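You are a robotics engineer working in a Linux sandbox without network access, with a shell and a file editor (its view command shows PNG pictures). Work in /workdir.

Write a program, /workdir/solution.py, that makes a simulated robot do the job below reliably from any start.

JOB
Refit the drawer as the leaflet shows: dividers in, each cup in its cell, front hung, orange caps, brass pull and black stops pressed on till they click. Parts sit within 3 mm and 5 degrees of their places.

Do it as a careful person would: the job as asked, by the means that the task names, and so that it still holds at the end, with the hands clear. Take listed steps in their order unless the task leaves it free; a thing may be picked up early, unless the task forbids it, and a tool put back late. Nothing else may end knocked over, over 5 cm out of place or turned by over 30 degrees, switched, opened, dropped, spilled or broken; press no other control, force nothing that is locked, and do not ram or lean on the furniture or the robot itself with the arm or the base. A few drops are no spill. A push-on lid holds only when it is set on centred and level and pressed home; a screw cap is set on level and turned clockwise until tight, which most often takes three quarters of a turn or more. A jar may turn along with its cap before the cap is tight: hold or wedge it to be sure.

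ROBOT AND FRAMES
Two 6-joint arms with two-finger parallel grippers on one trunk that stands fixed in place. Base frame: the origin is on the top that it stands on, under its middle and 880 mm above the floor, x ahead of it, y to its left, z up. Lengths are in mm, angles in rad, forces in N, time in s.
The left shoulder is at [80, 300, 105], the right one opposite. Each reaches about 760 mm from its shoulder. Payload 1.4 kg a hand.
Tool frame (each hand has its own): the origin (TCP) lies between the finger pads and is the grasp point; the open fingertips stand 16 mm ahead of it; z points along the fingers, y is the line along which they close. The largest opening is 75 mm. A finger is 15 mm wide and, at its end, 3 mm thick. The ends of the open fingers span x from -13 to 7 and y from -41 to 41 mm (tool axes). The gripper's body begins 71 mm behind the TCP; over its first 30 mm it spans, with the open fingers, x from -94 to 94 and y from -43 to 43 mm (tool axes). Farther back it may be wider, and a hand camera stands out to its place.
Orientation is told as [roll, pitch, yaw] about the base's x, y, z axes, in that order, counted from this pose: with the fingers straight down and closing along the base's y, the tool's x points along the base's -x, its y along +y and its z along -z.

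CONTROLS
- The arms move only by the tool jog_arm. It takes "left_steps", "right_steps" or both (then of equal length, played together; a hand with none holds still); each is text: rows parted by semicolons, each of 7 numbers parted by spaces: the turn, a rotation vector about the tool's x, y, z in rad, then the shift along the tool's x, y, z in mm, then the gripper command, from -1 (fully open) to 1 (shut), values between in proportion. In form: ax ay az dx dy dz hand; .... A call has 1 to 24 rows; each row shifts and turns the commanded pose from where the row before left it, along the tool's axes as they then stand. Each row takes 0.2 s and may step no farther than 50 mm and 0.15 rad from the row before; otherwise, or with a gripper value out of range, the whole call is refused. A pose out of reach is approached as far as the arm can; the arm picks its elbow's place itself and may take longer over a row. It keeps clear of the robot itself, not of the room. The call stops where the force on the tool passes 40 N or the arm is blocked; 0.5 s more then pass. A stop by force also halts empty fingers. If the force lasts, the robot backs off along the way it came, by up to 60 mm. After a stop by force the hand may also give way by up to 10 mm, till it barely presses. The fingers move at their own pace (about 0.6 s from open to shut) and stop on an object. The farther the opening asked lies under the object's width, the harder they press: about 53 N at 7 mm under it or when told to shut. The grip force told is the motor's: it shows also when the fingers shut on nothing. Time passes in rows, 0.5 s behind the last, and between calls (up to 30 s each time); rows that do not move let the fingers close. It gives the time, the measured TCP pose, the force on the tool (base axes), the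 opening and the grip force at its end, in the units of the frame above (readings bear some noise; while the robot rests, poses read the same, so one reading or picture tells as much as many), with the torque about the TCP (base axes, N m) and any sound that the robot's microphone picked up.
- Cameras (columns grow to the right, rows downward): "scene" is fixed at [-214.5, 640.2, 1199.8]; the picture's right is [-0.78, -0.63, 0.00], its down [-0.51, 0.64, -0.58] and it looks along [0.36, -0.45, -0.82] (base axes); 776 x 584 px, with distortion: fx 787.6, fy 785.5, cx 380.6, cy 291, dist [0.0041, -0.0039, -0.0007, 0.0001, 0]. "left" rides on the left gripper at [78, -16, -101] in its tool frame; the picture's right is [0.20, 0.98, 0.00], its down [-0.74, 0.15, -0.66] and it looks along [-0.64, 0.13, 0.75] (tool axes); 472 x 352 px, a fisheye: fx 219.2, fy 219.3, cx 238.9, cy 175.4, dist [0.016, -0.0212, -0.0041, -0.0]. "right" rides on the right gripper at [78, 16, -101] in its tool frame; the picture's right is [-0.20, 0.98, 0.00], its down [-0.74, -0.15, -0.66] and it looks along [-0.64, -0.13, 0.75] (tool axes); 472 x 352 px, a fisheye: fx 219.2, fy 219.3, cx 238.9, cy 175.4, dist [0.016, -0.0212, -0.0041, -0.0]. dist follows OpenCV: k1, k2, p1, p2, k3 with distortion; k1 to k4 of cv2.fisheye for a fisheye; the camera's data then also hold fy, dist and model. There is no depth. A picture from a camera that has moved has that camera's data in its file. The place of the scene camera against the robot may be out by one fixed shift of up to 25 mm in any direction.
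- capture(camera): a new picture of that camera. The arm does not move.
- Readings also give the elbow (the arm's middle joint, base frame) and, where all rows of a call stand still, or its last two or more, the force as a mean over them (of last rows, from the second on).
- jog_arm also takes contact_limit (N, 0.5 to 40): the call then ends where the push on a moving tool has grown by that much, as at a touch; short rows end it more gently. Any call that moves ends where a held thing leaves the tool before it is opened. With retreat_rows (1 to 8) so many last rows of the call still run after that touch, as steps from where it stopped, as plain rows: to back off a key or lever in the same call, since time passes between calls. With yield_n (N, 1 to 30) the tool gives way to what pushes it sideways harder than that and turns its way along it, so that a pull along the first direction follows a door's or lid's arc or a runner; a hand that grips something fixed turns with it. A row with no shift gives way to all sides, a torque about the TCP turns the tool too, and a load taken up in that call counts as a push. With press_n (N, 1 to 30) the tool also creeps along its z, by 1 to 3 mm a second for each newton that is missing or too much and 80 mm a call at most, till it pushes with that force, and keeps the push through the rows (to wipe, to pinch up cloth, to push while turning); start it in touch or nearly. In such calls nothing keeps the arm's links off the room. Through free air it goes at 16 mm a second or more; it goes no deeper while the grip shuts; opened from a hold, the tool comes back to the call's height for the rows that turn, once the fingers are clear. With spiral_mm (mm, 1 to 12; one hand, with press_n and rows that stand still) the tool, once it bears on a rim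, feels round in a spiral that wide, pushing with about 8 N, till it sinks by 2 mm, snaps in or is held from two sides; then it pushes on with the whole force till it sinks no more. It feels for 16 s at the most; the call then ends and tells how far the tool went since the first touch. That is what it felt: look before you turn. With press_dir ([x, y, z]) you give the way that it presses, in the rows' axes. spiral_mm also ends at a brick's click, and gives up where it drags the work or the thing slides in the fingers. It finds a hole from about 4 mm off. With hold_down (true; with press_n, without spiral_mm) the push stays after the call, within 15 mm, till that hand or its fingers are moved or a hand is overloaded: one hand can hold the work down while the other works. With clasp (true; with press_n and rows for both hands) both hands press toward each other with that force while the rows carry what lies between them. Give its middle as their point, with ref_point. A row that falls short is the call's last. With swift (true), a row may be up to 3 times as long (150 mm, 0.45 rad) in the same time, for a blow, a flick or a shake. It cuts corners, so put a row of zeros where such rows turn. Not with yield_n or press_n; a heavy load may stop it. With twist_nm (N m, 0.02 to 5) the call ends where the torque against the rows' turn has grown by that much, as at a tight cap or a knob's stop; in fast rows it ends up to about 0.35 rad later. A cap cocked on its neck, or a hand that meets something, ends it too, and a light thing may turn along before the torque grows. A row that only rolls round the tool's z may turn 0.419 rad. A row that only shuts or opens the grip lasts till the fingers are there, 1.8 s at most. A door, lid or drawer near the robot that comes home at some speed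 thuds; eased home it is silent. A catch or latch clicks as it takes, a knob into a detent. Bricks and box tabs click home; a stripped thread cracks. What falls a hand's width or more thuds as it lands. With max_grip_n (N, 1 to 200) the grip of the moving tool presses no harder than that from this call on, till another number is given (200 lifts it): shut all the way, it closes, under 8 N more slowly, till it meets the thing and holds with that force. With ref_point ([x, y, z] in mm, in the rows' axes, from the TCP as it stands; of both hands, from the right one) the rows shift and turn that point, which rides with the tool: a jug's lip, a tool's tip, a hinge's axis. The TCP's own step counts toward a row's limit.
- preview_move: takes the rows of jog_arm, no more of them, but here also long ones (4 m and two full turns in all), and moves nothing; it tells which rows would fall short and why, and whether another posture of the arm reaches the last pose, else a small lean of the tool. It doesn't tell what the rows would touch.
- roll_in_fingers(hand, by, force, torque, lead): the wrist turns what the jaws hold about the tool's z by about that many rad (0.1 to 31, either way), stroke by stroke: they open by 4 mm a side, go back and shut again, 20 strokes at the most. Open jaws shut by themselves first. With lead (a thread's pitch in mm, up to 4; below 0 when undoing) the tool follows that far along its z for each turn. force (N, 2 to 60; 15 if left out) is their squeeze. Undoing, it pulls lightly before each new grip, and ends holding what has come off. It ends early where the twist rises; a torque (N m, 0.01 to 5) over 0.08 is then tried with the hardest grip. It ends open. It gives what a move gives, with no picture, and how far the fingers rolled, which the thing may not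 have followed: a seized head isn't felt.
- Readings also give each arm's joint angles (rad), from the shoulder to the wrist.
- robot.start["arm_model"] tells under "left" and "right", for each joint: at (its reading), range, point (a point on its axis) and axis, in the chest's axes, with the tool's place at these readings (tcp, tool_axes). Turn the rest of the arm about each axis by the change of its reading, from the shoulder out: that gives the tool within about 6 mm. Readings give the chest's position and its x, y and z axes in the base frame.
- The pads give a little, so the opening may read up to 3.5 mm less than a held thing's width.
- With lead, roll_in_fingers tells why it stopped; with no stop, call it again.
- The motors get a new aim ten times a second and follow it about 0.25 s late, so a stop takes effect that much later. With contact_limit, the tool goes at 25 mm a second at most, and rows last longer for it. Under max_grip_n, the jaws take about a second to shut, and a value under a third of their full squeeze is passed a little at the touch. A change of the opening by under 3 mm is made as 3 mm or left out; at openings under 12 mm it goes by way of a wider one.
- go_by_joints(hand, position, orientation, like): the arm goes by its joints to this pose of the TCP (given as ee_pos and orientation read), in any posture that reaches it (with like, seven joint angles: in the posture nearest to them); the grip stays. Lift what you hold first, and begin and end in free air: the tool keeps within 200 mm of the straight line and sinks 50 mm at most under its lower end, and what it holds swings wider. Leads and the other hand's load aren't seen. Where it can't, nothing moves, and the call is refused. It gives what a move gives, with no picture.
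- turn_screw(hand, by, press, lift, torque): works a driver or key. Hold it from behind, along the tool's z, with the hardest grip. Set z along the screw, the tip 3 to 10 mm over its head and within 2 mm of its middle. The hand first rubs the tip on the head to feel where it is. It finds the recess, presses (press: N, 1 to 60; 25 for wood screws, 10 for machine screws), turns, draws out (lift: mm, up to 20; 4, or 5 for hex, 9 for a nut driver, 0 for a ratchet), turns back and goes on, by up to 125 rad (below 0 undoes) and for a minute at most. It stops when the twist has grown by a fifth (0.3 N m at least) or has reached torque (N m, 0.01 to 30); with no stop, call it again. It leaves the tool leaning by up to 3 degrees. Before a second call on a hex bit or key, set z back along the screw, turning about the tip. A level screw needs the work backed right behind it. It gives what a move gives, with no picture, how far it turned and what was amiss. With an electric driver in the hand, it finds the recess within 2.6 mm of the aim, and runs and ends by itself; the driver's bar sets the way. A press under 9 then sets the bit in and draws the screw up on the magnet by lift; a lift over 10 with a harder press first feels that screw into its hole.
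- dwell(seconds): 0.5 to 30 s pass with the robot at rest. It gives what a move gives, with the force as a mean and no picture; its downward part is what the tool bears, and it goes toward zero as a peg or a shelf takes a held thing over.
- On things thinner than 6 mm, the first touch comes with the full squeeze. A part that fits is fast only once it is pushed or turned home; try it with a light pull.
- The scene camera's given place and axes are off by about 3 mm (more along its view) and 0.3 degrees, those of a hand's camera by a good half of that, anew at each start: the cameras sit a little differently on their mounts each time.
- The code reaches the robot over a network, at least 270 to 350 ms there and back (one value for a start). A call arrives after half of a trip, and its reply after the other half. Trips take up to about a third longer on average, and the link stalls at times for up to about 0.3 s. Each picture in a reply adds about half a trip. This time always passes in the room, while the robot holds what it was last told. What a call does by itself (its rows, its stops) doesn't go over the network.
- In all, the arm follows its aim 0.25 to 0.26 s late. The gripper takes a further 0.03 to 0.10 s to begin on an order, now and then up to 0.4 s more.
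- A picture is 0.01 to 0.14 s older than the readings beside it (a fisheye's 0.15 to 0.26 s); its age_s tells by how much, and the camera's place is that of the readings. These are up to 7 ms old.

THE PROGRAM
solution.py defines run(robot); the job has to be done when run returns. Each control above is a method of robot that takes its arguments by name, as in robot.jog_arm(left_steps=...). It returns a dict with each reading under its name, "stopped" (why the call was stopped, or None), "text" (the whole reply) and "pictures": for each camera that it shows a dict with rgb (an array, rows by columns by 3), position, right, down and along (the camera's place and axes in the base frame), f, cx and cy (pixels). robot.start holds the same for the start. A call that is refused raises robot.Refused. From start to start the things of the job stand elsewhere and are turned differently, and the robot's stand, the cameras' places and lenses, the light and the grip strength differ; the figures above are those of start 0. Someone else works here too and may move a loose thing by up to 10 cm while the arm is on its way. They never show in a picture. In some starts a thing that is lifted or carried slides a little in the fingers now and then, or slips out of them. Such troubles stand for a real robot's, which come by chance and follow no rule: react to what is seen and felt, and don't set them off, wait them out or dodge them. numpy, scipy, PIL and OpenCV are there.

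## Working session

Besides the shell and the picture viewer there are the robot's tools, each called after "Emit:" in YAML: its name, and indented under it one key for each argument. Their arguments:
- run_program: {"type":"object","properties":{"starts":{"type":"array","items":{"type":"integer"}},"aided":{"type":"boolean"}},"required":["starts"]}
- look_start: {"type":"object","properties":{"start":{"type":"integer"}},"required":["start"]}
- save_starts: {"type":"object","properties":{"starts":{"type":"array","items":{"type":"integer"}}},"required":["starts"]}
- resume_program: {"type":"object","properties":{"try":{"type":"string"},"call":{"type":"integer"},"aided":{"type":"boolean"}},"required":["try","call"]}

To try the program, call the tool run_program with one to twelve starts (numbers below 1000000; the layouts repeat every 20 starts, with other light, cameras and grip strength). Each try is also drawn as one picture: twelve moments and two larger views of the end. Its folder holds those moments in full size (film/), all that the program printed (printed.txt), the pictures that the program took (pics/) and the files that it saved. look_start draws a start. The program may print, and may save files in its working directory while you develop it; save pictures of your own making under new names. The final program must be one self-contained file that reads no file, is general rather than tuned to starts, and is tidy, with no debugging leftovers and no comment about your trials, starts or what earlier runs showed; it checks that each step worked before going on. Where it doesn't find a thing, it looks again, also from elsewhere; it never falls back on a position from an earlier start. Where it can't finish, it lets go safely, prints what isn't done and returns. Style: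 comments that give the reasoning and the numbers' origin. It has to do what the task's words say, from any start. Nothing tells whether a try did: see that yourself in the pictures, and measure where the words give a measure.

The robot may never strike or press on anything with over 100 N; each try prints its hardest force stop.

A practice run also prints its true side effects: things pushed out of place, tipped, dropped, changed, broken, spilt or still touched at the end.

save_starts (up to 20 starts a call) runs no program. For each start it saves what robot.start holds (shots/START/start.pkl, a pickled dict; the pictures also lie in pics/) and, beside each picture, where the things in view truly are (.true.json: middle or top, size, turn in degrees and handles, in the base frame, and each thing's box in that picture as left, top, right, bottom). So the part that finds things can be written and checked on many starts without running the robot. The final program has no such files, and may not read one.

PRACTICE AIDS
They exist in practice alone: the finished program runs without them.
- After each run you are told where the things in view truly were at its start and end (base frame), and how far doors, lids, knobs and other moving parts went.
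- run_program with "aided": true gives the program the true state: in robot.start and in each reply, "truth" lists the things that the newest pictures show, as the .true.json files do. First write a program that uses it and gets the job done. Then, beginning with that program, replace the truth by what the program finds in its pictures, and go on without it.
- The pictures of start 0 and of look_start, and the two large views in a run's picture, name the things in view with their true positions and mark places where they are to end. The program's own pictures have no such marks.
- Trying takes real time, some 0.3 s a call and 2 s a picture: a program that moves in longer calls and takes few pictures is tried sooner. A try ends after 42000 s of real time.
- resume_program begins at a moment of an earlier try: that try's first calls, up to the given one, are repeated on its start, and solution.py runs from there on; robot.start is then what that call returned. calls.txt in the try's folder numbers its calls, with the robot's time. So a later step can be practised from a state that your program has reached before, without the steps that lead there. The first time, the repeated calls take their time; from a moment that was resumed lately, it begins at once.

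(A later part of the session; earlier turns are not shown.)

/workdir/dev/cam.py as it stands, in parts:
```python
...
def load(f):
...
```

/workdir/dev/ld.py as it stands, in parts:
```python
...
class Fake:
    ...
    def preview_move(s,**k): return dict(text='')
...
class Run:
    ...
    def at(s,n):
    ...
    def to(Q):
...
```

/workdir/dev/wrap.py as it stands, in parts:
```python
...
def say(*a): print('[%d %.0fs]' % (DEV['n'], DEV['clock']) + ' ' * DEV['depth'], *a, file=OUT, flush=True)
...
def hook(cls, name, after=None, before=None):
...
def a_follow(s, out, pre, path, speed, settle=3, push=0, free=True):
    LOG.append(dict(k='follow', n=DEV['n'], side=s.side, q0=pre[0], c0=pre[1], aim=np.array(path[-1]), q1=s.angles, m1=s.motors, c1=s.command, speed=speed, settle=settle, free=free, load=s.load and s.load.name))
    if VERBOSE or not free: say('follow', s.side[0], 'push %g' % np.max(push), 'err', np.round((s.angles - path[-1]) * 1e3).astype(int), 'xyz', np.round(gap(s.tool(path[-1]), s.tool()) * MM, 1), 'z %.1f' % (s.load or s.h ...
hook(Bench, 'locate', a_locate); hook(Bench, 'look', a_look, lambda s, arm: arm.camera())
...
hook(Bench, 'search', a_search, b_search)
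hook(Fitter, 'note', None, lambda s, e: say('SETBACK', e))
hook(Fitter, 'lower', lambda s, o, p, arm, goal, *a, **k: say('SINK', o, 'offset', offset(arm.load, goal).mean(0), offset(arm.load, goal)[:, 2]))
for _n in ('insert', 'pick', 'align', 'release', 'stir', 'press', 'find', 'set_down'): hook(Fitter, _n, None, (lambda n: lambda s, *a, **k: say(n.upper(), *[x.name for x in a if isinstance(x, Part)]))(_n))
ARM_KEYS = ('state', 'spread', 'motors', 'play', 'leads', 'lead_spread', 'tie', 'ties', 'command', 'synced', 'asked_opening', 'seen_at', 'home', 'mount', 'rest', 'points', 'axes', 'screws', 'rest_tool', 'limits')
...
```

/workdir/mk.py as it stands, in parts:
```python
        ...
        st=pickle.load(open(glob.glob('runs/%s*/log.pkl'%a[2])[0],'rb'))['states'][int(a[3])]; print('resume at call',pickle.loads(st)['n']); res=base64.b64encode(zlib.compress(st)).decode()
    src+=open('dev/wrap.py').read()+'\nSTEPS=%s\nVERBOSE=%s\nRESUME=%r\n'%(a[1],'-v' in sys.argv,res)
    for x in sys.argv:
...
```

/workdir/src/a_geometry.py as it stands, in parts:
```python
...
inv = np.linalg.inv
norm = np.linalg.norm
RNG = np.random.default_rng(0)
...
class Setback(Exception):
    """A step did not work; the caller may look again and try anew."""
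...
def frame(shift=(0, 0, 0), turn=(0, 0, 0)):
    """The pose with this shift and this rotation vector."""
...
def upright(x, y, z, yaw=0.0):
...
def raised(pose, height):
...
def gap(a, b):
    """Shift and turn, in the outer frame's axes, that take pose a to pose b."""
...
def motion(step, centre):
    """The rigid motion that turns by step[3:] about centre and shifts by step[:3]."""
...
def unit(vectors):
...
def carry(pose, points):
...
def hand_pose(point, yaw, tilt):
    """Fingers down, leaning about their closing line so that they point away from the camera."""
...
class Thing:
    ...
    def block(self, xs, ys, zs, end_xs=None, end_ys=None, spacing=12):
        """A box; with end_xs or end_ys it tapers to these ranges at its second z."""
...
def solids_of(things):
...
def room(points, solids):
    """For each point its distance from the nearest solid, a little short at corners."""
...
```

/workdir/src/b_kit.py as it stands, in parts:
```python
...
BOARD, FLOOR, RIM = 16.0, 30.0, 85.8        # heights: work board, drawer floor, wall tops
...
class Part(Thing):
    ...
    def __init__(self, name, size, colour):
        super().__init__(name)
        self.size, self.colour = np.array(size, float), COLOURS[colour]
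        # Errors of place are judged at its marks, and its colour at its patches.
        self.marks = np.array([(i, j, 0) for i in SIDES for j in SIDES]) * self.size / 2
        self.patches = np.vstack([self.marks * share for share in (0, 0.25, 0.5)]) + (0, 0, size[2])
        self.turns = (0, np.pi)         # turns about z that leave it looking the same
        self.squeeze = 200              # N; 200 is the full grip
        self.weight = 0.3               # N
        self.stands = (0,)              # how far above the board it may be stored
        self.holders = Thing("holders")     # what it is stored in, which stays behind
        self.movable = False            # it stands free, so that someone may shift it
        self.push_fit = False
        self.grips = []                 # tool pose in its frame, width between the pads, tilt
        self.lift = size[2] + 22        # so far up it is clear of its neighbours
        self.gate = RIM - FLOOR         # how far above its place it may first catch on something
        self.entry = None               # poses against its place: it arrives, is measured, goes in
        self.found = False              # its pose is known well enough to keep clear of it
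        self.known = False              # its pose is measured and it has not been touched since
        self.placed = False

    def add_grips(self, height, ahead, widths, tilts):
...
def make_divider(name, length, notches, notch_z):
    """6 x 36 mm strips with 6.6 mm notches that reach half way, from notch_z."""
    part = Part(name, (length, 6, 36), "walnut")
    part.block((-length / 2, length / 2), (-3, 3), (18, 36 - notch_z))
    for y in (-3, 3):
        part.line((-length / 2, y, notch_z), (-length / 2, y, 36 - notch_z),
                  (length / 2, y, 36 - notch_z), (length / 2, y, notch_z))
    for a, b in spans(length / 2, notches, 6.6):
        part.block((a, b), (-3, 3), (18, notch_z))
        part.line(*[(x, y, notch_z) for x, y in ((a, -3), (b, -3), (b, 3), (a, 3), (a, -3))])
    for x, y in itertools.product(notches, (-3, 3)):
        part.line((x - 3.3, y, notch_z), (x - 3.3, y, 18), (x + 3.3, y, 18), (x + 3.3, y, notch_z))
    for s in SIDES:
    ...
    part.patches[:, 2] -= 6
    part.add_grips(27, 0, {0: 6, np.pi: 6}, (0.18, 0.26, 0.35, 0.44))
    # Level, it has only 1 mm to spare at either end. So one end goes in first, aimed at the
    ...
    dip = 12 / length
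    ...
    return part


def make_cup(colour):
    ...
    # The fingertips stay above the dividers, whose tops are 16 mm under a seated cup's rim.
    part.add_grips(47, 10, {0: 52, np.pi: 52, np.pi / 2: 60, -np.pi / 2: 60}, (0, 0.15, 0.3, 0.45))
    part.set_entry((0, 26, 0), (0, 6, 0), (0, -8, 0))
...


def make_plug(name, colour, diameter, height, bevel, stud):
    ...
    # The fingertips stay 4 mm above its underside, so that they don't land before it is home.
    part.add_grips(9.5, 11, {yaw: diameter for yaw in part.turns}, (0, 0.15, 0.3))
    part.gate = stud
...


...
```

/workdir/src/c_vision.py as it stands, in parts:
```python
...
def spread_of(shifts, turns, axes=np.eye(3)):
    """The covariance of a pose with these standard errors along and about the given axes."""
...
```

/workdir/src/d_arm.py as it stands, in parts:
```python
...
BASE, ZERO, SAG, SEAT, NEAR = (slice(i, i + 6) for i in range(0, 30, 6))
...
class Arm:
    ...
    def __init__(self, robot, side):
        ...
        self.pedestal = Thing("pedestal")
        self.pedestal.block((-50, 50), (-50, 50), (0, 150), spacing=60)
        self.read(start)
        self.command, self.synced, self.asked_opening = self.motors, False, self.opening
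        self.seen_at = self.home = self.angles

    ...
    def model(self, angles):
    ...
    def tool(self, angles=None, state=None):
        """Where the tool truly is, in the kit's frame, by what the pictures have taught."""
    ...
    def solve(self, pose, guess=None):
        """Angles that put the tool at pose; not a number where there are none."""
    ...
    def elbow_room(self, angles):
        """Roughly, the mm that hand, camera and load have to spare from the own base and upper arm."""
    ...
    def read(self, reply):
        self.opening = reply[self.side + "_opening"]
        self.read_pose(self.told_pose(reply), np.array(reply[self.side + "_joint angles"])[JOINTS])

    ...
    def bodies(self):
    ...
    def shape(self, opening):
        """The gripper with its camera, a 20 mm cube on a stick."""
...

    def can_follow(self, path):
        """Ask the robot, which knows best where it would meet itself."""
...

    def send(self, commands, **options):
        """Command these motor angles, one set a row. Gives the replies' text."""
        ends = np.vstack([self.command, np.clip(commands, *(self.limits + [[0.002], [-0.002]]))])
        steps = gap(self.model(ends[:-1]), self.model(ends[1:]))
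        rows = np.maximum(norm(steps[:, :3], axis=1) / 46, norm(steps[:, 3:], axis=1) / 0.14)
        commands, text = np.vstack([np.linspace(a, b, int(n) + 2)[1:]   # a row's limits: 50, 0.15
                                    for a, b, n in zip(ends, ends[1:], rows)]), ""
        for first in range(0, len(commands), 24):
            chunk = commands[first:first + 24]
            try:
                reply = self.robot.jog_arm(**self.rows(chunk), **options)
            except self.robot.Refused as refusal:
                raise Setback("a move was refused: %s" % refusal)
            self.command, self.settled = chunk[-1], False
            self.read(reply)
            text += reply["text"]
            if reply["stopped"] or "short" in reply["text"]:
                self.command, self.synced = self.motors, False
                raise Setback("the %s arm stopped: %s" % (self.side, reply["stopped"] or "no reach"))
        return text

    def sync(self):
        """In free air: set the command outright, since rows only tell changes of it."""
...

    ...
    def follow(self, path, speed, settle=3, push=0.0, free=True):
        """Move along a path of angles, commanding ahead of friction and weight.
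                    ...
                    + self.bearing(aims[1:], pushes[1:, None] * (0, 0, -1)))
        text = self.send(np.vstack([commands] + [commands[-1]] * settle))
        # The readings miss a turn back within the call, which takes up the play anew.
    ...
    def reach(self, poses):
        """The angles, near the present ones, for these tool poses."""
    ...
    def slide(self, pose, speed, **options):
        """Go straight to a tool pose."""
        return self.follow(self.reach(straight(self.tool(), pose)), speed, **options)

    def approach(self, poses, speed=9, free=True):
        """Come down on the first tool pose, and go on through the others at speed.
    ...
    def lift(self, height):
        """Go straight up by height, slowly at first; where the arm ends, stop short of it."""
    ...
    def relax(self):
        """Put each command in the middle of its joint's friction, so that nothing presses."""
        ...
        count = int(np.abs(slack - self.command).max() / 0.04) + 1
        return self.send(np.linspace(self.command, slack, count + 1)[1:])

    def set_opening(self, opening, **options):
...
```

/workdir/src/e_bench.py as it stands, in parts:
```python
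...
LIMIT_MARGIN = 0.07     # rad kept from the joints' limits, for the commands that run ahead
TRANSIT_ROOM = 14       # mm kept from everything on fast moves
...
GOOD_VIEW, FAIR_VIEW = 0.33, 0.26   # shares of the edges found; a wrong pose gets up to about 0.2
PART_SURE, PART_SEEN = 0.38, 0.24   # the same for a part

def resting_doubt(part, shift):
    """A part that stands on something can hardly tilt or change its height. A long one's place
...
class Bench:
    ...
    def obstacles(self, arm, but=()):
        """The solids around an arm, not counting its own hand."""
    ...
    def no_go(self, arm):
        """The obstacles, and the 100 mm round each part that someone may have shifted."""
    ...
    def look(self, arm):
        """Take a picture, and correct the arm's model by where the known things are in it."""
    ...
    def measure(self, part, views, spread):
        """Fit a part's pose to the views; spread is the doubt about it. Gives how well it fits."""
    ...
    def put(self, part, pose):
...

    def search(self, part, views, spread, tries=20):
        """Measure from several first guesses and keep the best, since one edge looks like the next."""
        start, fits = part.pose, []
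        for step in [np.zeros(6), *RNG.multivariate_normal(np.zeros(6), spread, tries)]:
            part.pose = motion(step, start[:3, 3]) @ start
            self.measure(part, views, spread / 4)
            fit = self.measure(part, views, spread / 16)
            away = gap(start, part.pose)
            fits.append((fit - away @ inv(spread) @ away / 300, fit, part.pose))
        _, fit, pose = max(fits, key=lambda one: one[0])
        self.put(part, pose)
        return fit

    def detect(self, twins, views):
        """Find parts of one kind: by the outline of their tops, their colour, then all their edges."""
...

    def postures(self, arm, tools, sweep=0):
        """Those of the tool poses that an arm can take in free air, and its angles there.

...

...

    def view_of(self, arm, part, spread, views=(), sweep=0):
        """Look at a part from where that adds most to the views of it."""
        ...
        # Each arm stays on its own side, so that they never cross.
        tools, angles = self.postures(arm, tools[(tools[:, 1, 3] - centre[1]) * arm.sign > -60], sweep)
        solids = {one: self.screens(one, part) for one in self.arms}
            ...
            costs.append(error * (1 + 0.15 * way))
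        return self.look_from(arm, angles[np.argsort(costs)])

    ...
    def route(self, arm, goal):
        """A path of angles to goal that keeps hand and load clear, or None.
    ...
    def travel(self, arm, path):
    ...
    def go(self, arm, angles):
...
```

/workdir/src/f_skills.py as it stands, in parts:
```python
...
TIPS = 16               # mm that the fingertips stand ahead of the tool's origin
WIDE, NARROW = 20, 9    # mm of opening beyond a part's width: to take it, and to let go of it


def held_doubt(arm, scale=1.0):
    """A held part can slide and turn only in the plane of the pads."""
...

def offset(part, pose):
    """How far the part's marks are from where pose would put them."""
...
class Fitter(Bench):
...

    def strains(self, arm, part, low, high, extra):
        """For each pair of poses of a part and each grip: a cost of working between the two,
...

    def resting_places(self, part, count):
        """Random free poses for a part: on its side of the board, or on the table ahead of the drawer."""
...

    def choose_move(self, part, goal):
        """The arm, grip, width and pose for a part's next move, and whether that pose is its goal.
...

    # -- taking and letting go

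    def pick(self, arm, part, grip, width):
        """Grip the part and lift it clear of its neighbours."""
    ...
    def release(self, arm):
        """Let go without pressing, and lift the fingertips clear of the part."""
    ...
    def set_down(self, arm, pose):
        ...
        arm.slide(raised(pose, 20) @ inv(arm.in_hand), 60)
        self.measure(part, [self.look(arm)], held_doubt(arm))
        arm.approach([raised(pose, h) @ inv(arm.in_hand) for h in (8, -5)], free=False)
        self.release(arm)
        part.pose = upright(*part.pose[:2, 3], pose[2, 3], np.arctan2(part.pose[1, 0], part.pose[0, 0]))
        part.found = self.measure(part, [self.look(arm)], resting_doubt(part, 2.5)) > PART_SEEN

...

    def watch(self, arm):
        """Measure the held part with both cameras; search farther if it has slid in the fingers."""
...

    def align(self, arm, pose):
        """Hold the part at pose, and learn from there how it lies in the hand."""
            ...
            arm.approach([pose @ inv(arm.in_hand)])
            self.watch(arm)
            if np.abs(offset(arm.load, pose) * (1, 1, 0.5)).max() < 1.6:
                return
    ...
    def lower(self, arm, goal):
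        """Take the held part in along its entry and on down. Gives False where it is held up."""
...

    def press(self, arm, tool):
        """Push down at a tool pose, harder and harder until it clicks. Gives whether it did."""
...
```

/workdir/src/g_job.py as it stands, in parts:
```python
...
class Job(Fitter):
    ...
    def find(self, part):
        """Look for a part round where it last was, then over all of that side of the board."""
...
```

```bash
cd /workdir && python3 - <<'E'
def sub(p,old,new,n=1):
    s=open(p).read(); assert s.count(old)>=1,(p,old); open(p,'w').write(s.replace(old,new) if n==0 else s.replace(old,new,n))
def between(p,a,b,new):
    s=open(p).read(); i=s.index(a); j=s.index(b,i) if b else len(s); open(p,'w').write(s[:i]+new+s[j:])
A,B,D,E_,F,G='src/a_geometry.py','src/b_kit.py','src/d_arm.py','src/e_bench.py','src/f_skills.py','src/g_job.py'
sub(B,"        self.placed = False\n","        self.snapped = False            # it was heard to snap home\n        self.placed = False\n")
sub(D,'''        self.pedestal.block((-50, 50), (-50, 50), (0, 150), spacing=60)
''','''        self.pedestal.block((-50, 50), (-50, 50), (0, 150), spacing=60)
        x, y, _ = -self.points[0]           # the robot's mast, between the two pedestals
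        self.pedestal.block((x - 60, x + 50), (y - 50, y + 50), (0, 600), spacing=60)
''')
sub(D,'''        self.opening = reply[self.side + "_opening"]
''','''        self.opening, self.force = reply[self.side + "_opening"], reply[self.side + "_contact_force"]
        if self.load and any(sound in reply.get("heard", "") for sound in ("snap", "click")):
            self.load.snapped = True
''')
between(D,"    def can_follow(","    def send(",'''    def can_follow(self, path, other=None, other_path=()):
        """Ask the robot, which knows best where it would meet itself. The other arm moves after."""
        rows = self.rows(np.vstack([path] + [path[-1]] * len(other_path)))
        if len(other_path):
            rows.update(other.rows(np.vstack([other.command] * len(path) + [other_path])))
        try:
            return "fall short" not in self.robot.preview_move(**rows)["text"]
        except self.robot.Refused:
            return False

''')
between(D,"    def send(","    def sync(",'''    def send(self, commands, **options):
        """Command these motor angles, one set a row."""
        ends = np.vstack([self.command, np.clip(commands, *(self.limits + [[0.002], [-0.002]]))])
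        steps = gap(self.model(ends[:-1]), self.model(ends[1:]))
        rows = np.maximum(norm(steps[:, :3], axis=1) / 46, norm(steps[:, 3:], axis=1) / 0.14)
        commands = np.vstack([np.linspace(a, b, int(n) + 2)[1:]         # a row's limits: 50, 0.15
                              for a, b, n in zip(ends, ends[1:], rows)])
        for first in range(0, len(commands), 24):
            chunk = commands[first:first + 24]
            try:
                reply = self.robot.jog_arm(**self.rows(chunk), **options)
            except self.robot.Refused as refusal:
                raise Setback("a move was refused: %s" % refusal)
            self.command, self.settled = chunk[-1], False
            self.read(reply)
            if reply["stopped"] or "short" in reply["text"]:
                self.command, self.synced = self.motors, False
                raise Setback("the %s arm stopped: %s" % (self.side, reply["stopped"] or "no reach"))

''')
sub(D,"        text = self.send(np.vstack([commands]","        self.send(np.vstack([commands]")
sub(D,"        return text\n","")
sub(D,"return self.follow(","self.follow(",0); sub(D,"return self.send(","self.send(",0)

between(E_,"    def search(","    def detect(",'''    def search(self, part, views, spread, tries=20):
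        """Measure from several first guesses and keep the best, since one edge looks like the next."""
        start, fits = part.pose, []
        for step in [np.zeros(6), *RNG.multivariate_normal(np.zeros(6), spread, tries)]:
            part.pose = motion(step, start[:3, 3]) @ start
            self.measure(part, views, spread / 4)
            fit = self.measure(part, views, spread / 16)
            away = gap(start, part.pose)
            fits.append((fit - away @ inv(spread) @ away / 300, fit, part.pose))
        _, fit, pose = max(fits, key=lambda one: one[0])
        self.put(part, pose)
        return fit

''')
between(E_,"    def postures(","    def view_of(",'''    def postures(self, arm, tools, works=()):
        """Those of the tool poses that an arm can take in free air, and its angles there.

        The other hand is to have room at its tool poses in works.
        """
        angles, other = arm.solve(tools), self.other(arm)
        usable = np.flatnonzero(arm.margin(angles) > LIMIT_MARGIN)
        usable = usable[arm.elbow_room(angles[usable]) > 10]
        skins = carry(tools[usable], arm.hand.skin)
        clear = room(skins, self.no_go(arm)).min(1) > TRANSIT_ROOM + 6
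        for work in [other.hand.pose, *works]:
            solids = solids_of([other.hand, other.forearm]) @ other.hand.pose @ inv(work)
            clear &= room(skins, solids).min(1) > 50
        return tools[usable[clear]], angles[usable[clear]]

    def look_from(self, arm, choices, works=()):
        """Look from the first of these postures that there is a way to."""
        other = self.other(arm)
        for angles in choices[:12]:
            path = self.route(arm, angles)
            if path is not None and len(works):
                # The other hand is to have 15 mm to spare, for its commands run ahead of it.
                nearer = frame(15 * unit(arm.tool(angles)[:3, 3] - works[0, :3, 3]))
                work = other.solve(nearer @ works, other.angles)
                if not arm.can_follow(path[::-2][::-1], other, work[other.margin(work) > 0]):
                    continue
            if path is not None:
                self.travel(arm, path)
                return self.look(arm)
        raise Setback("the %s arm finds no place to look from" % arm.side)

''')
sub(E_,"views=(), sweep=0):","views=(), works=()):")
sub(E_,"arm.sign > -60], sweep)","arm.sign > -60], works)")
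sub(E_,"return self.look_from(arm, angles[np.argsort(costs)])","return self.look_from(arm, angles[np.argsort(costs)], works)")
sub(E_,"PART_SURE, PART_SEEN = 0.38, 0.24","PART_SURE, PART_SEEN = 0.42, 0.24")

between(F,"def held_doubt(","def offset(",'''def held_doubt(arm, slide=2.0, turn=0.03):
    """A held part can slide and turn only in the plane of the pads; it turns about their middle."""
    hand, lever = arm.hand.pose, np.eye(6)
    lever[:3, 3:] = np.cross(np.eye(3), arm.load.pose[:3, 3] - carry(hand, np.array([[0, 0, 6.0]]))).T
    return lever @ spread_of((slide, 0.8, slide), (0.008, turn, 0.006), hand[:3, :3]) @ lever.T


''')
between(F,"    def strains(","    def resting_places(",'''    def strains(self, arm, part, grips, low, high, extra):
        """For each pair of poses of a part and each grip: a cost of working between the two,
        which grows near a joint's limit and near things. It is endless where that can't be done."""
        poses, widths, _ = (np.array(column) for column in zip(*grips))
        tools = (np.stack([low, high])[:, :, None] @ poses).reshape(2, -1, 4, 4)
        angles, widths = arm.solve(tools), np.tile(widths, len(low))
        margin, other = arm.margin(angles).min(0), self.other(arm)
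        solids = self.obstacles(arm, but=[part, part.holders, other.hand, other.forearm])
        costs = np.full(len(widths), np.inf)
        for width in set(widths):
            usable = np.flatnonzero((widths == width) & (margin > LIMIT_MARGIN))
            clear = room(carry(tools[0, usable], arm.shape(min(width + extra, 75)).skin), solids).min(-1)
            tight = np.maximum(10 - arm.elbow_room(angles[:, usable]).min(0), 0)
            # Far out, the arm is soft and its errors grow.
            far = np.maximum(norm(tools[0, usable, :2, 3] - arm.pedestal.pose[:2, 3], axis=1) - 400, 0)
            cost = 0.02 / (margin[usable] - 0.05) + tight / 30 + far / 120 + 1.5 / np.maximum(clear, 0.3)
            costs[usable] = np.where(clear > 0.3, cost, np.inf)
        return costs.reshape(len(low), -1)

''')
between(F,"    def choose_move(","    # -- taking",'''    def choose_move(self, part, goal, direct):
        """The arm, grip, width and pose for a part's next move, and whether that pose is its goal.

        Where no single grip serves, or direct is false, the part is put down to be taken anew.
        """
        goals = goal @ frame(turn=np.outer(part.turns, (0, 0, 1)))

        def taking(arm, poses):
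            tilts = np.abs([tilt for *_, tilt in part.grips])
            return tilts + self.strains(arm, part, part.grips, poses, raised(poses, part.lift), WIDE)

        def fitting(arm, grips):
            return self.strains(arm, part, grips, goals, goals @ part.entry[0], NARROW)

        takes = [(arm, [(inv(arm.in_hand), arm.width, 0)], 0) for arm in self.arms if arm.load is part]
        takes = takes or [(arm, part.grips, taking(arm, part.pose[None])) for arm in self.arms]
        options = [(cost, arm, grips[grip], goals[turn], True) for arm, grips, take in takes * direct
                   for (turn, grip), cost in np.ndenumerate(take + fitting(arm, grips))]
        if not any(option[0] < RELAY_COST for option in options):
            rests = self.resting_places(part, 12000 // len(part.grips))
            onward = np.min([(taking(arm, rests) + fitting(arm, part.grips).min(0)).min(1)
                             for arm in self.arms], 0)
            # A long part is hard to swing round.
            onward += RELAY_COST + norm(gap(rests, goal)[:, 3:], axis=1) * part.size.max() / 2000
            for arm, grips, take in takes:
                costs = take + self.strains(arm, part, grips, rests, raised(rests, part.lift), WIDE)
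                options += [(cost, arm, grips[grip], rests[rest], False)
                            for (rest, grip), cost in np.ndenumerate(costs + onward[:, None])]
        for cost, arm, (grip, width, _), pose, final in sorted(options, key=lambda option: option[0])[:20]:
            above = raised(part.pose, part.lift)
            stations = [above, part.pose, above] * (not arm.load)
            stations += [pose @ part.entry[0] if final else raised(pose, part.lift), pose]
            if np.isfinite(cost) and arm.can_follow(arm.solve(np.array(stations) @ grip)):
                return arm, grip, width, pose, final
        raise Setback("no grip on the %s can be reached" % part.name)

''')
sub(F,"WIDE, NARROW =","RELAY_COST = 4          # what a second grip counts, against the strains of a single one\nWIDE, NARROW =")
sub(F,'''        self.measure(part, [self.look(arm)], held_doubt(arm))
        arm.approach([raised(pose, h)''','''        self.track(arm, [self.look(arm)])
        arm.approach([raised(pose, h)''')
sub(F,"part.found = self.measure(part, [self.look(arm)], resting_doubt(part, 2.5)) > PART_SEEN","part.found = self.search(part, [self.look(arm)], resting_doubt(part, 4), 8) > PART_SEEN")
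between(F,"    def watch(","    def align(",'''    def track(self, arm, views):
        """Measure how the held part lies in the hand; search farther if it may have slid."""
        part = arm.load
        if arm.opening < arm.width - 4.5:
            raise Setback("the %s has left the fingers" % part.name)
        fit = self.measure(part, views, held_doubt(arm))
        for slide, turn, tries in ((4, 0.06, 8), (8, 0.25, 30)):
            before = part.pose
            if fit < PART_SURE:
                better = self.search(part, views, held_doubt(arm, slide, turn), tries)
                if better > fit + 0.03:
                    fit = better
                else:
                    self.put(part, before)

''')
sub(F,"            self.watch(arm)\n","            self.track(arm, [self.look(arm), self.look(self.other(arm))])\n")
between(F,"    def press(",None,'''    def press(self, arm, goal):
        """Push the held part down, harder and harder until it snaps home. Gives whether it did."""
        part, angles = arm.load, arm.reach([goal @ inv(arm.in_hand)])
        for force in range(6, 62, 4):
            if part.snapped or arm.force[2] > HARDEST_PUSH:
                break
            arm.follow(angles, 5, push=force, free=False)
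        return part.snapped

    def insert(self, arm, goal):
        """Bring the held part to its goal, while the other hand's camera watches."""
        part, helper = arm.load, self.other(arm)
        self.go(arm, arm.solve(goal @ part.entry[0] @ inv(arm.in_hand)))
        view = self.look(arm)
        self.track(arm, [view])
        helper.set_opening(0)
        works = np.array([goal @ part.entry[1], goal, raised(goal, part.lift)]) @ inv(arm.in_hand)
        self.view_of(helper, part, held_doubt(arm), [view], works)
        for attempt in range(4):
            # What failed once is not repeated exactly.
            aim = frame(RNG.normal(size=3) * (0.6, 0.6, 0) * (attempt > 1)) @ goal
            self.align(arm, aim @ part.entry[1])
            if self.lower(arm, aim) and (not part.push_fit or self.press(arm, goal)):
                return self.release(arm)
            arm.relax()
            arm.lift(max(part.entry[1, 2, 3] - offset(part, goal)[:, 2].mean(), 0) + 3)
        raise Setback("the %s does not go in" % part.name)

    def check(self, part, goal):
        """Tell by both cameras whether a part that was let go sits in its place."""
        goals = goal @ frame(turn=np.outer(part.turns, (0, 0, 1)))
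        goal, doubt = goals[norm(gap(goals, part.pose)[:, 3:], axis=1).argmin()], spread_of([2] * 3, [0.02] * 3)
        views = [self.look(arm) for arm in self.arms]
        for arm in (None, *self.arms):
            if arm:
                views.append(self.view_of(arm, part, doubt, views))
            fit = self.search(part, views, doubt, 4)
            part.found, errors = fit > PART_SEEN, np.abs(offset(part, goal)).max(0)
            # Grooves, cells and studs let it come all the way down only in its place.
            if part.snapped or (part.found and errors[2] < 2.5 and errors.max() < 4):
                part.pose = goal
                part.found = part.known = part.placed = True
                return

    def recover(self):
        """After a setback: tell what the hands still hold, and bring them up into free air."""
        for arm in self.arms:
            if arm.load and arm.load.snapped:
                self.release(arm)
            if arm.load and arm.opening < arm.width - 4.5:
                arm.load.found, arm.load = False, None
            if not arm.load and arm.asked_opening == 0 and arm.opening > 1:
                arm.set_opening(min(arm.opening + NARROW, 75), max_grip_n=200)
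            if arm.hand.pose[2, 3] < 130:
                arm.lift(135 - arm.hand.pose[2, 3])

    def advance(self, part, goal, direct):
        """Move a part one station nearer to its goal."""
        for arm in self.arms:
            if not arm.load:
                self.go(arm, arm.home)
        if not part.found:
            self.find(part)
        arm, grip, width, pose, final = self.choose_move(part, goal, direct or not any(a.load for a in self.arms))
        if not arm.load:
            self.pick(arm, part, grip, width)
        (self.insert if final else self.set_down)(arm, pose)

    def install(self, kind, goal):
        part = max((part for part in self.parts if part.name == kind and not part.placed),
                   key=lambda part: part.found)
        for attempt in range(8):
            try:
                if not self.let_go_at(part, goal):
                    self.advance(part, goal, attempt % 2 == 1)
                if self.let_go_at(part, goal):
                    self.check(part, goal)
                    if not part.placed:
                        self.advance(part, goal, True)
            except Setback as setback:
                self.note(setback)
                self.recover()
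            if part.placed:
                return
        raise Setback("the %s is not in its place" % kind)

    def let_go_at(self, part, goal):
        return (part.found and norm(part.pose[:3, 3] - goal[:3, 3]) < 8
                and not any(arm.load for arm in self.arms))

    def note(self, setback):
        print("Trying again, since %s." % setback)
''')
sub(F,"RELAY_COST = 4 ","HARDEST_PUSH = 36       # N as read; at 40 the robot stops by itself\nRELAY_COST = 4 ")
W='dev/wrap.py'
sub(W,"for _n in ('insert',","hook(Fitter, 'check', lambda s, o, p, part, goal: say('CHECK', 'yes' if part.placed else 'NOT'))\nfor _n in ('insert',")
sub(W,"'z %.1f' % (s.load or s.hand).pose[2, 3])","'z %.1f' % (s.load or s.hand).pose[2, 3], 'Fz %.0f' % s.force[2])")
sub(W,"hook(Fitter, 'note'","hook(Job, 'find', None, lambda s, p: say('FIND', p.name))\nhook(Fitter, 'note'")
E
cat > dev/ed.py <<'E'
def sub(p,old,new,n=1):
    s=open(p).read(); assert s.count(old)>=1,(p,old); open(p,'w').write(s.replace(old,new) if n==0 else s.replace(old,new,n))
def between(p,a,b,new):
    s=open(p).read(); i=s.index(a); j=s.index(b,i) if b else len(s); open(p,'w').write(s[:i]+new+s[j:])
A,B,C,D,E_,F,G,W='src/a_geometry.py','src/b_kit.py','src/c_vision.py','src/d_arm.py','src/e_bench.py','src/f_skills.py','src/g_job.py','dev/wrap.py'
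E
cat dev/dry.py
```

```text
# dry planning run without physics: choose moves and routes
exec(open('/workdir/dev/ld.py').read())
r=Run(sys.argv[1]); job=r.job; r.at(10**6); left=list(job.parts)
for nm,P in truth(r.dir):
    p=next((p for p in left if p.name==nm),None)
    if p: left.remove(p); p.pose=P; p.found=p.known=True; p.holders.pose=P; job.fixed.append(p.holders)
for a in job.arms: a.home=a.solve(hand_pose((0, 300 * a.sign, 160), 0, 0.1)); a.angles=a.command=a.home; a.update_bodies()
def put(a,q): a.angles=a.command=q; a.update_bodies()
def install(kind,goal):
    part = next(part for part in job.parts if part.name == kind and not part.placed)
    while not part.placed:
        t=time.time(); arm,grip,width,pose,final=job.choose_move(part,goal); t1=time.time()-t
        put(job.other(arm),job.other(arm).home)
        line='%s %s pick %s place %s %s'%(arm.side[0],kind,showp(part.pose@grip@DOWN),showp(pose@grip@DOWN),'' if final else 'RELAY')
        arm.opening=width; put(arm,arm.solve(raised(part.pose,part.lift)@grip)); arm.load=part; arm.in_hand=inv(grip); arm.update_bodies()
        q=arm.solve((pose@part.entry[0] if final else raised(pose,part.lift))@grip); ok=[job.route(arm,q) is not None for _ in range(3)]; put(arm,q)
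        print(line,ok,'%.0fs %.0fs'%(t1,time.time()-t),flush=True)
        arm.load=None; part.pose=pose; part.placed=final
def quick(kind,goal):
    part = next(part for part in job.parts if part.name == kind and not part.placed); part.pose=goal; part.placed=True
job.install=install
for i,s in enumerate(job.steps()):
    if i>int(sys.argv[2]): s()
    elif i:
        job.install=quick; s(); job.install=install
```

```bash
cd /workdir && python3 - <<'E'
exec(open('dev/ed.py').read())
between(F,"    def advance(","    def note(",'''    def advance(self, part, goal):
        """Bring a part one station nearer to its goal."""
        held = any(arm.load for arm in self.arms)
        if not held and part.found and norm(part.pose[:3, 3] - goal[:3, 3]) < 10:
            self.check(part, goal)
            if part.placed:
                return
        for arm in self.arms:
            if not arm.load:
                self.go(arm, arm.home)
        if not part.found:
            self.find(part)
        # A grip that has failed twice is given up.
        part.goes = part.goes + 1 if held else 0
        arm, grip, width, pose, final = self.choose_move(part, goal, part.goes < 2)
        if not held:
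            self.pick(arm, part, grip, width)
        (self.insert if final else self.set_down)(arm, pose)

    def install(self, kind, goal):
        part = max((part for part in self.parts if part.name == kind and not part.placed),
                   key=lambda part: part.found)
        for _ in range(10):
            try:
                self.advance(part, goal)
            except Setback as setback:
                self.note(setback)
                self.recover()
            if part.placed:
                return
        raise Setback("the %s is not in its place" % kind)

''')
sub(B,"        self.snapped = False ","        self.goes = 0                   # how often it was tried in vain in the present grip\n        self.snapped = False ")
sub('dev/dry.py',"job.choose_move(part,goal)","job.choose_move(part,goal,True)")
sub('dev/dry.py',"put(job.other(arm),job.other(arm).home)\n","")
sub('dev/dry.py',"                line=","        line=")
sub('dev/dry.py',"arm.load=None; part.pose=pose;","arm.load=None; put(arm,arm.home); part.pose=pose;")
E
OMP_NUM_THREADS=1 python3 dev/dry.py 019_start44 0 2>&1 | cut -c1-200
```

```text
Traceback (most recent call last):
  File "/workdir/dev/dry.py", line 22, in <module>
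    if i>int(sys.argv[2]): s()
                           ~^^
  File "<string>", line 1606, in <lambda>
  File "/workdir/dev/dry.py", line 10, in install
    part = next(part for part in job.parts if part.name == kind and not part.placed)
StopIteration
```

```bash
cd /workdir && sed -i 's/p.pose=P; p.found=p.known=True;/p.pose=P; p.found=p.known=True; p.placed=False;/' dev/dry.py && OMP_NUM_THREADS=1 python3 dev/dry.py 019_start44 0 2>&1 | cut -c1-200
```

```text
l long divider pick [330. 408.  43.] [  0.  -20.1   0. ] place [331.   0.  57.] [  0.  -20.1 -90. ]  [True, True, True] 0s 3s
l long divider pick [330. 371.  43.] [  0.  -14.9   0. ] place [263.   0.  57.] [  0.  -14.9 -90. ]  [True, True, True] 0s 1s
l short divider pick [285. 334.  43.] [  0.  -10.3   0. ] place [111.8  31.1  27. ] [  0.  -10.3 -80.2] RELAY [True, True, True] 22s 23s
r short divider pick [111.8  31.1  27. ] [  0.  -10.3  99.8] place [297. -90.  57.] [  0.  -10.3  -0. ]  [True, True, True] 0s 1s
l short divider pick [285. 297.  43.] [  0.  -25.2   0. ] place [297. -30.  57.] [  0.  -25.2   0. ]  [True, True, True] 0s 1s
l short divider pick [285. 260.  43.] [  0.  -14.9   0. ] place [297.  30.  57.] [  0.  -14.9   0. ]  [True, True, True] 0s 4s
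l short divider pick [285. 223.  43.] [  0.  -14.9   0. ] place [297.  90.  57.] [  0.  -14.9   0. ]  [True, True, True] 0s 1s
r blue cup pick [ 310.7 -227.    72. ] [  0.  -25.8   0. ] place [361.2   0.   86. ] [  0.  -25.8   0. ]  [True, True, True] 0s 0s
r red cup pick [ 313.5 -309.    72.9] [ 0.  -8.6  0. ] place [109.2 -69.   56.9] [ 0.  -8.6 87. ] RELAY [True, True, True] 22s 23s
l red cup pick [109.4 -64.6  56.6] [  0.  -17.2 -93. ] place [294.   60.   86.6] [  0.  -17.2  -0. ]  [True, True, True] 0s 1s
r yellow cup pick [ 404.  -244.    72.6] [  0.  -17.2   0. ] place [294.  -60.   86.6] [  0.  -17.2   0. ]  [True, True, True] 0s 3s
r white cup pick [ 390.7 -314.3   72. ] [  0.  -25.8  -9. ] place [224.2   0.   86. ] [  0.  -25.8   0. ]  [True, True, True] 0s 1s
r front pick [ 340.  -410.5   94. ] [ 0.  -8.6  0. ] place [ 297.1 -371.6   94. ] [   0.    -8.6 -104.1] RELAY [True, True, True] 22s 22s
r front pick [ 297.1 -371.6   94. ] [ 0.  -8.6 75.9] place [176.   0. 107.] [ 0.  -8.6 90. ]  [True, True, True] 0s 4s
r orange cap pick [ 248.4 -213.    36.4] [ 0.  -8.6  0. ] place [ 208.6 -126.8  109. ] [ 0.  -8.6 30. ]  [True, True, True] 0s 1s
r orange cap pick [ 246.7 -259.    36. ] [  0.  -17.2   0. ] place [210.  122.7 108.6] [  0.  -17.2  90. ]  [True, True, True] 0s 0s
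r brass pull pick [ 183.  -293.3   38.9] [ 0.  -8.6 90. ] place [169.2  -1.3 120.9] [ 0.  -8.6 90. ]  [True, True, True] 0s 3s
r black stop pick [ 247.2 -304.4   36. ] [ -0.  -17.2 -30. ] place [ 403.4 -122.8  105.8] [  0.  -17.2  60. ]  [True, True, True] 0s 0s
r black stop pick [ 193.  -213.    36.5] [ -0.   0. -30.] place [95.4 60.3 20.5] [ 0.  -0.  82.4] RELAY [True, True, True] 23s 25s
l black stop pick [95.8 63.5 20. ] [  0.  -17.2 -97.6] place [403.4 122.8 105.8] [  0.  -17.2 -60. ]  [True, True, True] 0s 1s
```

```bash
cd /workdir && cat > dev/t.py <<'E'
exec(open('/workdir/dev/ld.py').read())
for nm in ('019_start44','019_start45'):
  r=Run(nm); job=r.job; r.at(60)
  print(nm,job.left.state[ZERO]*1e3,job.right.state[ZERO]*1e3, job.left.state[:6], job.left.limits)
  for i,arm,goal in ((3,job.left,upright(0,-90,FLOOR)),(7,job.right,upright(0,60,FLOOR)),(14,job.right,upright(108,120,RIM))):
    part=job.parts[i]; goals = goal @ frame(turn=np.outer(part.turns, (0, 0, 1)))
    c=job.strains(arm,part,part.grips,goals,goals@part.entry[0],NARROW); t=job.strains(arm,part,part.grips,part.pose[None],raised(part.pose[None],part.lift),WIDE)
    print(part.name,'place',np.sort(c.ravel())[:4],'pick',np.sort(t.ravel())[:4],'both',np.sort((c+t).ravel())[:3])
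    for yaw in ((0,) if i==3 else (0,np.pi/2) if i==7 else (1.05,1.57)):
      for tilt in (0,.15,.3,.45,.6):
        z={3:57,7:86,14:106}[i]; P=hand_pose((*goal[:2,3],z),yaw,tilt); q=arm.solve(np.array([P,raised(P,part.entry[0,2,3])]))
        print('   ',yaw,tilt,'J5',q[:,3],'margin',arm.margin(q),'clear %.0f'%room(carry(P,arm.shape(15 if i==3 else 61 if i==7 else 27).skin),job.obstacles(arm,but=[part]+job.other(arm).bodies())).min())
E
OMP_NUM_THREADS=1 python3 dev/t.py 2>&1 | head -34
```

```text
019_start44 [ -0.86  11.42   9.27 -47.34  32.47   4.79] [  0.6    1.34  -9.62 -50.22  -2.46 -62.02] [-305.63   -3.12    3.47    0.     -0.02   -0.01] [[-2.58 -1.54  0.03 -1.54  0.03 -2.06]
 [ 3.02  2.06  3.05  1.54  3.11  2.06]]
short divider place [0.84  inf  inf  inf] pick [0.2  0.2  0.2  0.21] both [inf inf inf]
    0 0 J5 [1.52  nan] margin [ 0.01 -1.  ] clear 11
    0 0.15 J5 [1.35  nan] margin [ 0.19 -1.  ] clear 10
    0 0.3 J5 [1.2  1.64] margin [ 0.34 -0.1 ] clear 10
    0 0.45 J5 [1.06 1.44] margin [0.48 0.1 ] clear 10
    0 0.6 J5 [0.93 1.28] margin [0.6  0.25] clear 11
red cup place [0.41 0.41 0.84 0.84] pick [0.17 0.19 0.23 0.68] both [1.01  inf  inf]
    0 0 J5 [1.55  nan] margin [-0.01 -1.  ] clear 40
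    0 0.15 J5 [1.38  nan] margin [ 0.16 -1.  ] clear 39
    0 0.3 J5 [1.23 1.64] margin [ 0.31 -0.1 ] clear 39
    0 0.45 J5 [1.09 1.45] margin [0.45 0.09] clear 35
    0 0.6 J5 [0.95 1.29] margin [0.58 0.24] clear 23
    1.5707963267948966 0 J5 [1.62  nan] margin [-0.08 -1.  ] clear 30
    1.5707963267948966 0.15 J5 [1.35  nan] margin [ 0.19 -1.  ] clear 32
    1.5707963267948966 0.3 J5 [1.13 1.52] margin [0.4  0.02] clear 32
    1.5707963267948966 0.45 J5 [0.93 1.27] margin [0.61 0.26] clear 37
    1.5707963267948966 0.6 J5 [0.73 1.05] margin [0.81 0.48] clear 40
black stop place [inf inf inf inf] pick [0.66 0.8  0.82 0.84] both [inf inf inf]
    1.05 0 J5 [nan nan] margin [-1. -1.] clear -2
    1.05 0.15 J5 [nan nan] margin [-1. -1.] clear 5
    1.05 0.3 J5 [nan nan] margin [-1. -1.] clear 5
    1.05 0.45 J5 [nan nan] margin [-1. -1.] clear 6
    1.05 0.6 J5 [0.92 1.15] margin [0.62 0.39] clear 5
    1.57 0 J5 [nan nan] margin [-1. -1.] clear 6
    1.57 0.15 J5 [nan nan] margin [-1. -1.] clear 6
    1.57 0.3 J5 [nan nan] margin [-1. -1.] clear 6
    1.57 0.45 J5 [nan nan] margin [-1. -1.] clear 6
    1.57 0.6 J5 [1.24  nan] margin [ 0.3 -1. ] clear 6
019_start45 [ -5.27  -3.17  15.83  87.3  -20.82 -86.86] [ -2.12   8.14   4.46  61.03 -37.29 -13.41] [-270.3    -3.03   -5.34    0.01   -0.01    0.01] [[-2.58 -1.54  0.03 -1.54  0.03 -2.06]
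 [ 3.02  2.06  3.05  1.54  3.11  2.06]]
short divider place [0.56 0.61 0.63 0.78] pick [0.19 0.19 0.21 0.22] both [0.85 1.22  inf]
    0 0 J5 [1.3 nan] margin [ 0.24 -1.  ] clear 11
```

```bash
cd /workdir && cat > dev/t.py <<'E'
exec(open('/workdir/dev/ld.py').read())
for nm in ('019_start44',):
  r=Run(nm); job=r.job; r.at(60)
  for arm,pts,z,yaws in ((job.left,((-12,334),(-12,223),(18,223)),43,(0,)),(job.right,((18,-309),(18,-227)),73,(0,1.57)),(job.right,((-104,-213),(-47,-306)),36,(-.5,0,.5,1.05))):
   for x,y in pts:
    for yaw in yaws:
      out=[]
      for tilt in (.3,.45,.6):
        P=hand_pose((x,y,z),yaw,tilt); q=arm.solve(np.array([P,raised(P,60)])); m=np.minimum(q-arm.limits[0],arm.limits[1]-q)
        out.append('%.2f: m %.2f J%d room %.0f'%(tilt,arm.margin(q).min(),np.nan_to_num(m).min(0).argmin(),arm.elbow_room(q).min()))
      print(x+297,y,yaw,out)
E
OMP_NUM_THREADS=1 python3 dev/t.py 2>&1 | head -34
```

```text
285 334 0 ['0.30: m 0.52 J3 room 37', '0.45: m 0.61 J2 room 25', '0.60: m 0.48 J2 room 20']
285 223 0 ['0.30: m 0.52 J3 room 65', '0.45: m 0.64 J2 room 56', '0.60: m 0.52 J2 room 51']
315 223 0 ['0.30: m 0.54 J3 room 89', '0.45: m 0.69 J3 room 80', '0.60: m 0.59 J2 room 75']
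315 -309 0 ['0.30: m 0.43 J3 room 71', '0.45: m 0.59 J3 room 60', '0.60: m 0.64 J2 room 51']
315 -309 1.57 ['0.30: m -2.64 J5 room 126', '0.45: m -2.54 J5 room 126', '0.60: m -2.41 J5 room 124']
315 -227 0 ['0.30: m 0.43 J3 room 95', '0.45: m 0.58 J3 room 86', '0.60: m 0.68 J2 room 78']
315 -227 1.57 ['0.30: m 0.20 J3 room 126', '0.45: m 0.20 J3 room 125', '0.60: m 0.20 J3 room 123']
193 -213 -0.5 ['0.30: m 0.32 J3 room 19', '0.45: m 0.33 J3 room 13', '0.60: m 0.32 J3 room 8']
193 -213 0 ['0.30: m 0.41 J3 room 6', '0.45: m 0.43 J2 room -5', '0.60: m 0.35 J2 room -16']
193 -213 0.5 ['0.30: m 0.45 J3 room -24', '0.45: m 0.40 J2 room -30', '0.60: m 0.30 J2 room -33']
193 -213 1.05 ['0.30: m 0.41 J3 room -19', '0.45: m 0.43 J2 room -23', '0.60: m 0.35 J2 room -24']
250 -306 -0.5 ['0.30: m 0.49 J3 room 39', '0.45: m 0.50 J2 room 27', '0.60: m 0.40 J2 room 16']
250 -306 0 ['0.30: m 0.52 J3 room 4', '0.45: m 0.48 J2 room -4', '0.60: m 0.36 J2 room -8']
250 -306 0.5 ['0.30: m 0.47 J3 room 12', '0.45: m 0.51 J2 room 6', '0.60: m 0.41 J2 room 5']
250 -306 1.05 ['0.30: m 0.36 J3 room 49', '0.45: m 0.38 J3 room 44', '0.60: m 0.38 J3 room 40']
```

```bash
cd /workdir && python3 - <<'E'
exec(open('dev/ed.py').read())
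sub(B,"(0.18, 0.26, 0.35, 0.44))","(0.18, 0.26, 0.35, 0.44, 0.53, 0.62))")
sub(B,"-np.pi / 2: 60}, (0, 0.15, 0.3, 0.45))","-np.pi / 2: 60}, (0, 0.15, 0.3, 0.45, 0.6))")
sub(B,"for yaw in part.turns}, (0, 0.15, 0.3))","for yaw in part.turns}, (0, 0.15, 0.3, 0.45, 0.6))")
E
(OMP_NUM_THREADS=1 python3 dev/dry.py 019_start44 0 2>&1 | cut -c1-200 > /tmp/a.txt &  OMP_NUM_THREADS=1 python3 dev/dry.py 019_start45 0 2>&1 | cut -c1-200 > /tmp/b.txt; wait); cat /tmp/a.txt; echo; grep "RELAY\|stop\|False" /tmp/b.txt; python3 mk.py dev 'range(17)'
```

```text
l long divider pick [330. 408.  43.] [  0.  -20.1   0. ] place [331.   0.  57.] [  0.  -20.1 -90. ]  [True, True, True] 0s 3s
l long divider pick [330. 371.  43.] [  0.  -14.9   0. ] place [263.   0.  57.] [  0.  -14.9 -90. ]  [True, True, True] 0s 2s
l short divider pick [285. 334.  43.] [  0.  -35.5   0. ] place [297. -90.  57.] [  0.  -35.5   0. ]  [True, True, True] 0s 2s
l short divider pick [285. 297.  43.] [  0.  -25.2   0. ] place [297. -30.  57.] [  0.  -25.2   0. ]  [True, True, True] 0s 2s
l short divider pick [285. 260.  43.] [  0.  -14.9   0. ] place [297.  30.  57.] [  0.  -14.9   0. ]  [True, True, True] 0s 2s
l short divider pick [285. 223.  43.] [  0.  -14.9   0. ] place [297.  90.  57.] [  0.  -14.9   0. ]  [True, True, True] 0s 1s
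r blue cup pick [ 310.7 -227.    72. ] [  0.  -25.8   0. ] place [361.2   0.   86. ] [  0.  -25.8   0. ]  [True, True, True] 0s 0s
r red cup pick [ 309.4 -309.    71.3] [  0.  -34.4   0. ] place [291.4  60.   85.3] [  0.  -34.4   0. ]  [True, True, True] 0s 0s
r yellow cup pick [ 404.  -244.    72.6] [  0.  -17.2   0. ] place [294.  -60.   86.6] [  0.  -17.2   0. ]  [True, True, True] 0s 3s
r white cup pick [ 390.7 -314.3   72. ] [  0.  -25.8  -9. ] place [224.2   0.   86. ] [  0.  -25.8   0. ]  [True, True, True] 0s 1s
r front pick [ 340.  -410.5   94. ] [ 0.  -8.6  0. ] place [ 304.5 -365.4   94. ] [   0.    -8.6 -104.5] RELAY [True, True, True] 23s 23s
r front pick [ 304.5 -365.4   94. ] [ 0.  -8.6 75.5] place [176.   0. 107.] [ 0.  -8.6 90. ]  [True, True, True] 0s 5s
r orange cap pick [ 248.4 -213.    36.4] [ 0.  -8.6  0. ] place [ 208.6 -126.8  109. ] [ 0.  -8.6 30. ]  [True, True, True] 0s 1s
r orange cap pick [ 247.6 -263.1   35.4] [  0.  -25.8  60. ] place [210.  121.2 108. ] [  0.  -25.8  90. ]  [True, True, True] 1s 5s
r brass pull pick [ 183.  -293.3   38.9] [ 0.  -8.6 90. ] place [169.2  -1.3 120.9] [ 0.  -8.6 90. ]  [True, True, True] 0s 2s
r black stop pick [ 247.2 -304.4   36. ] [ -0.  -17.2 -30. ] place [ 403.4 -122.8  105.8] [  0.  -17.2  60. ]  [True, True, True] 0s 0s
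r black stop pick [ 193.  -219.2   34.6] [  0.  -34.4  90. ] place [401.9 114.6 104.4] [  0.  -34.4  60. ]  [True, True, True] 0s 0s

r front pick [ 340.  -410.5   94. ] [ 0. -0.  0.] place [ 336.9 -379.5   94. ] [  0.  -0. -99.] RELAY [True, True, True] 23s 23s
r black stop pick [ 248.6 -305.2   36.4] [  0.   -8.6 -30. ] place [ 404.2 -121.4  106.2] [ 0.  -8.6 60. ]  [True, True, True] 0s 0s
r black stop pick [ 193.  -219.2   34.6] [  0.  -34.4  90. ] place [401.9 114.6 104.4] [  0.  -34.4  60. ]  [True, True, True] 0s 0s
```

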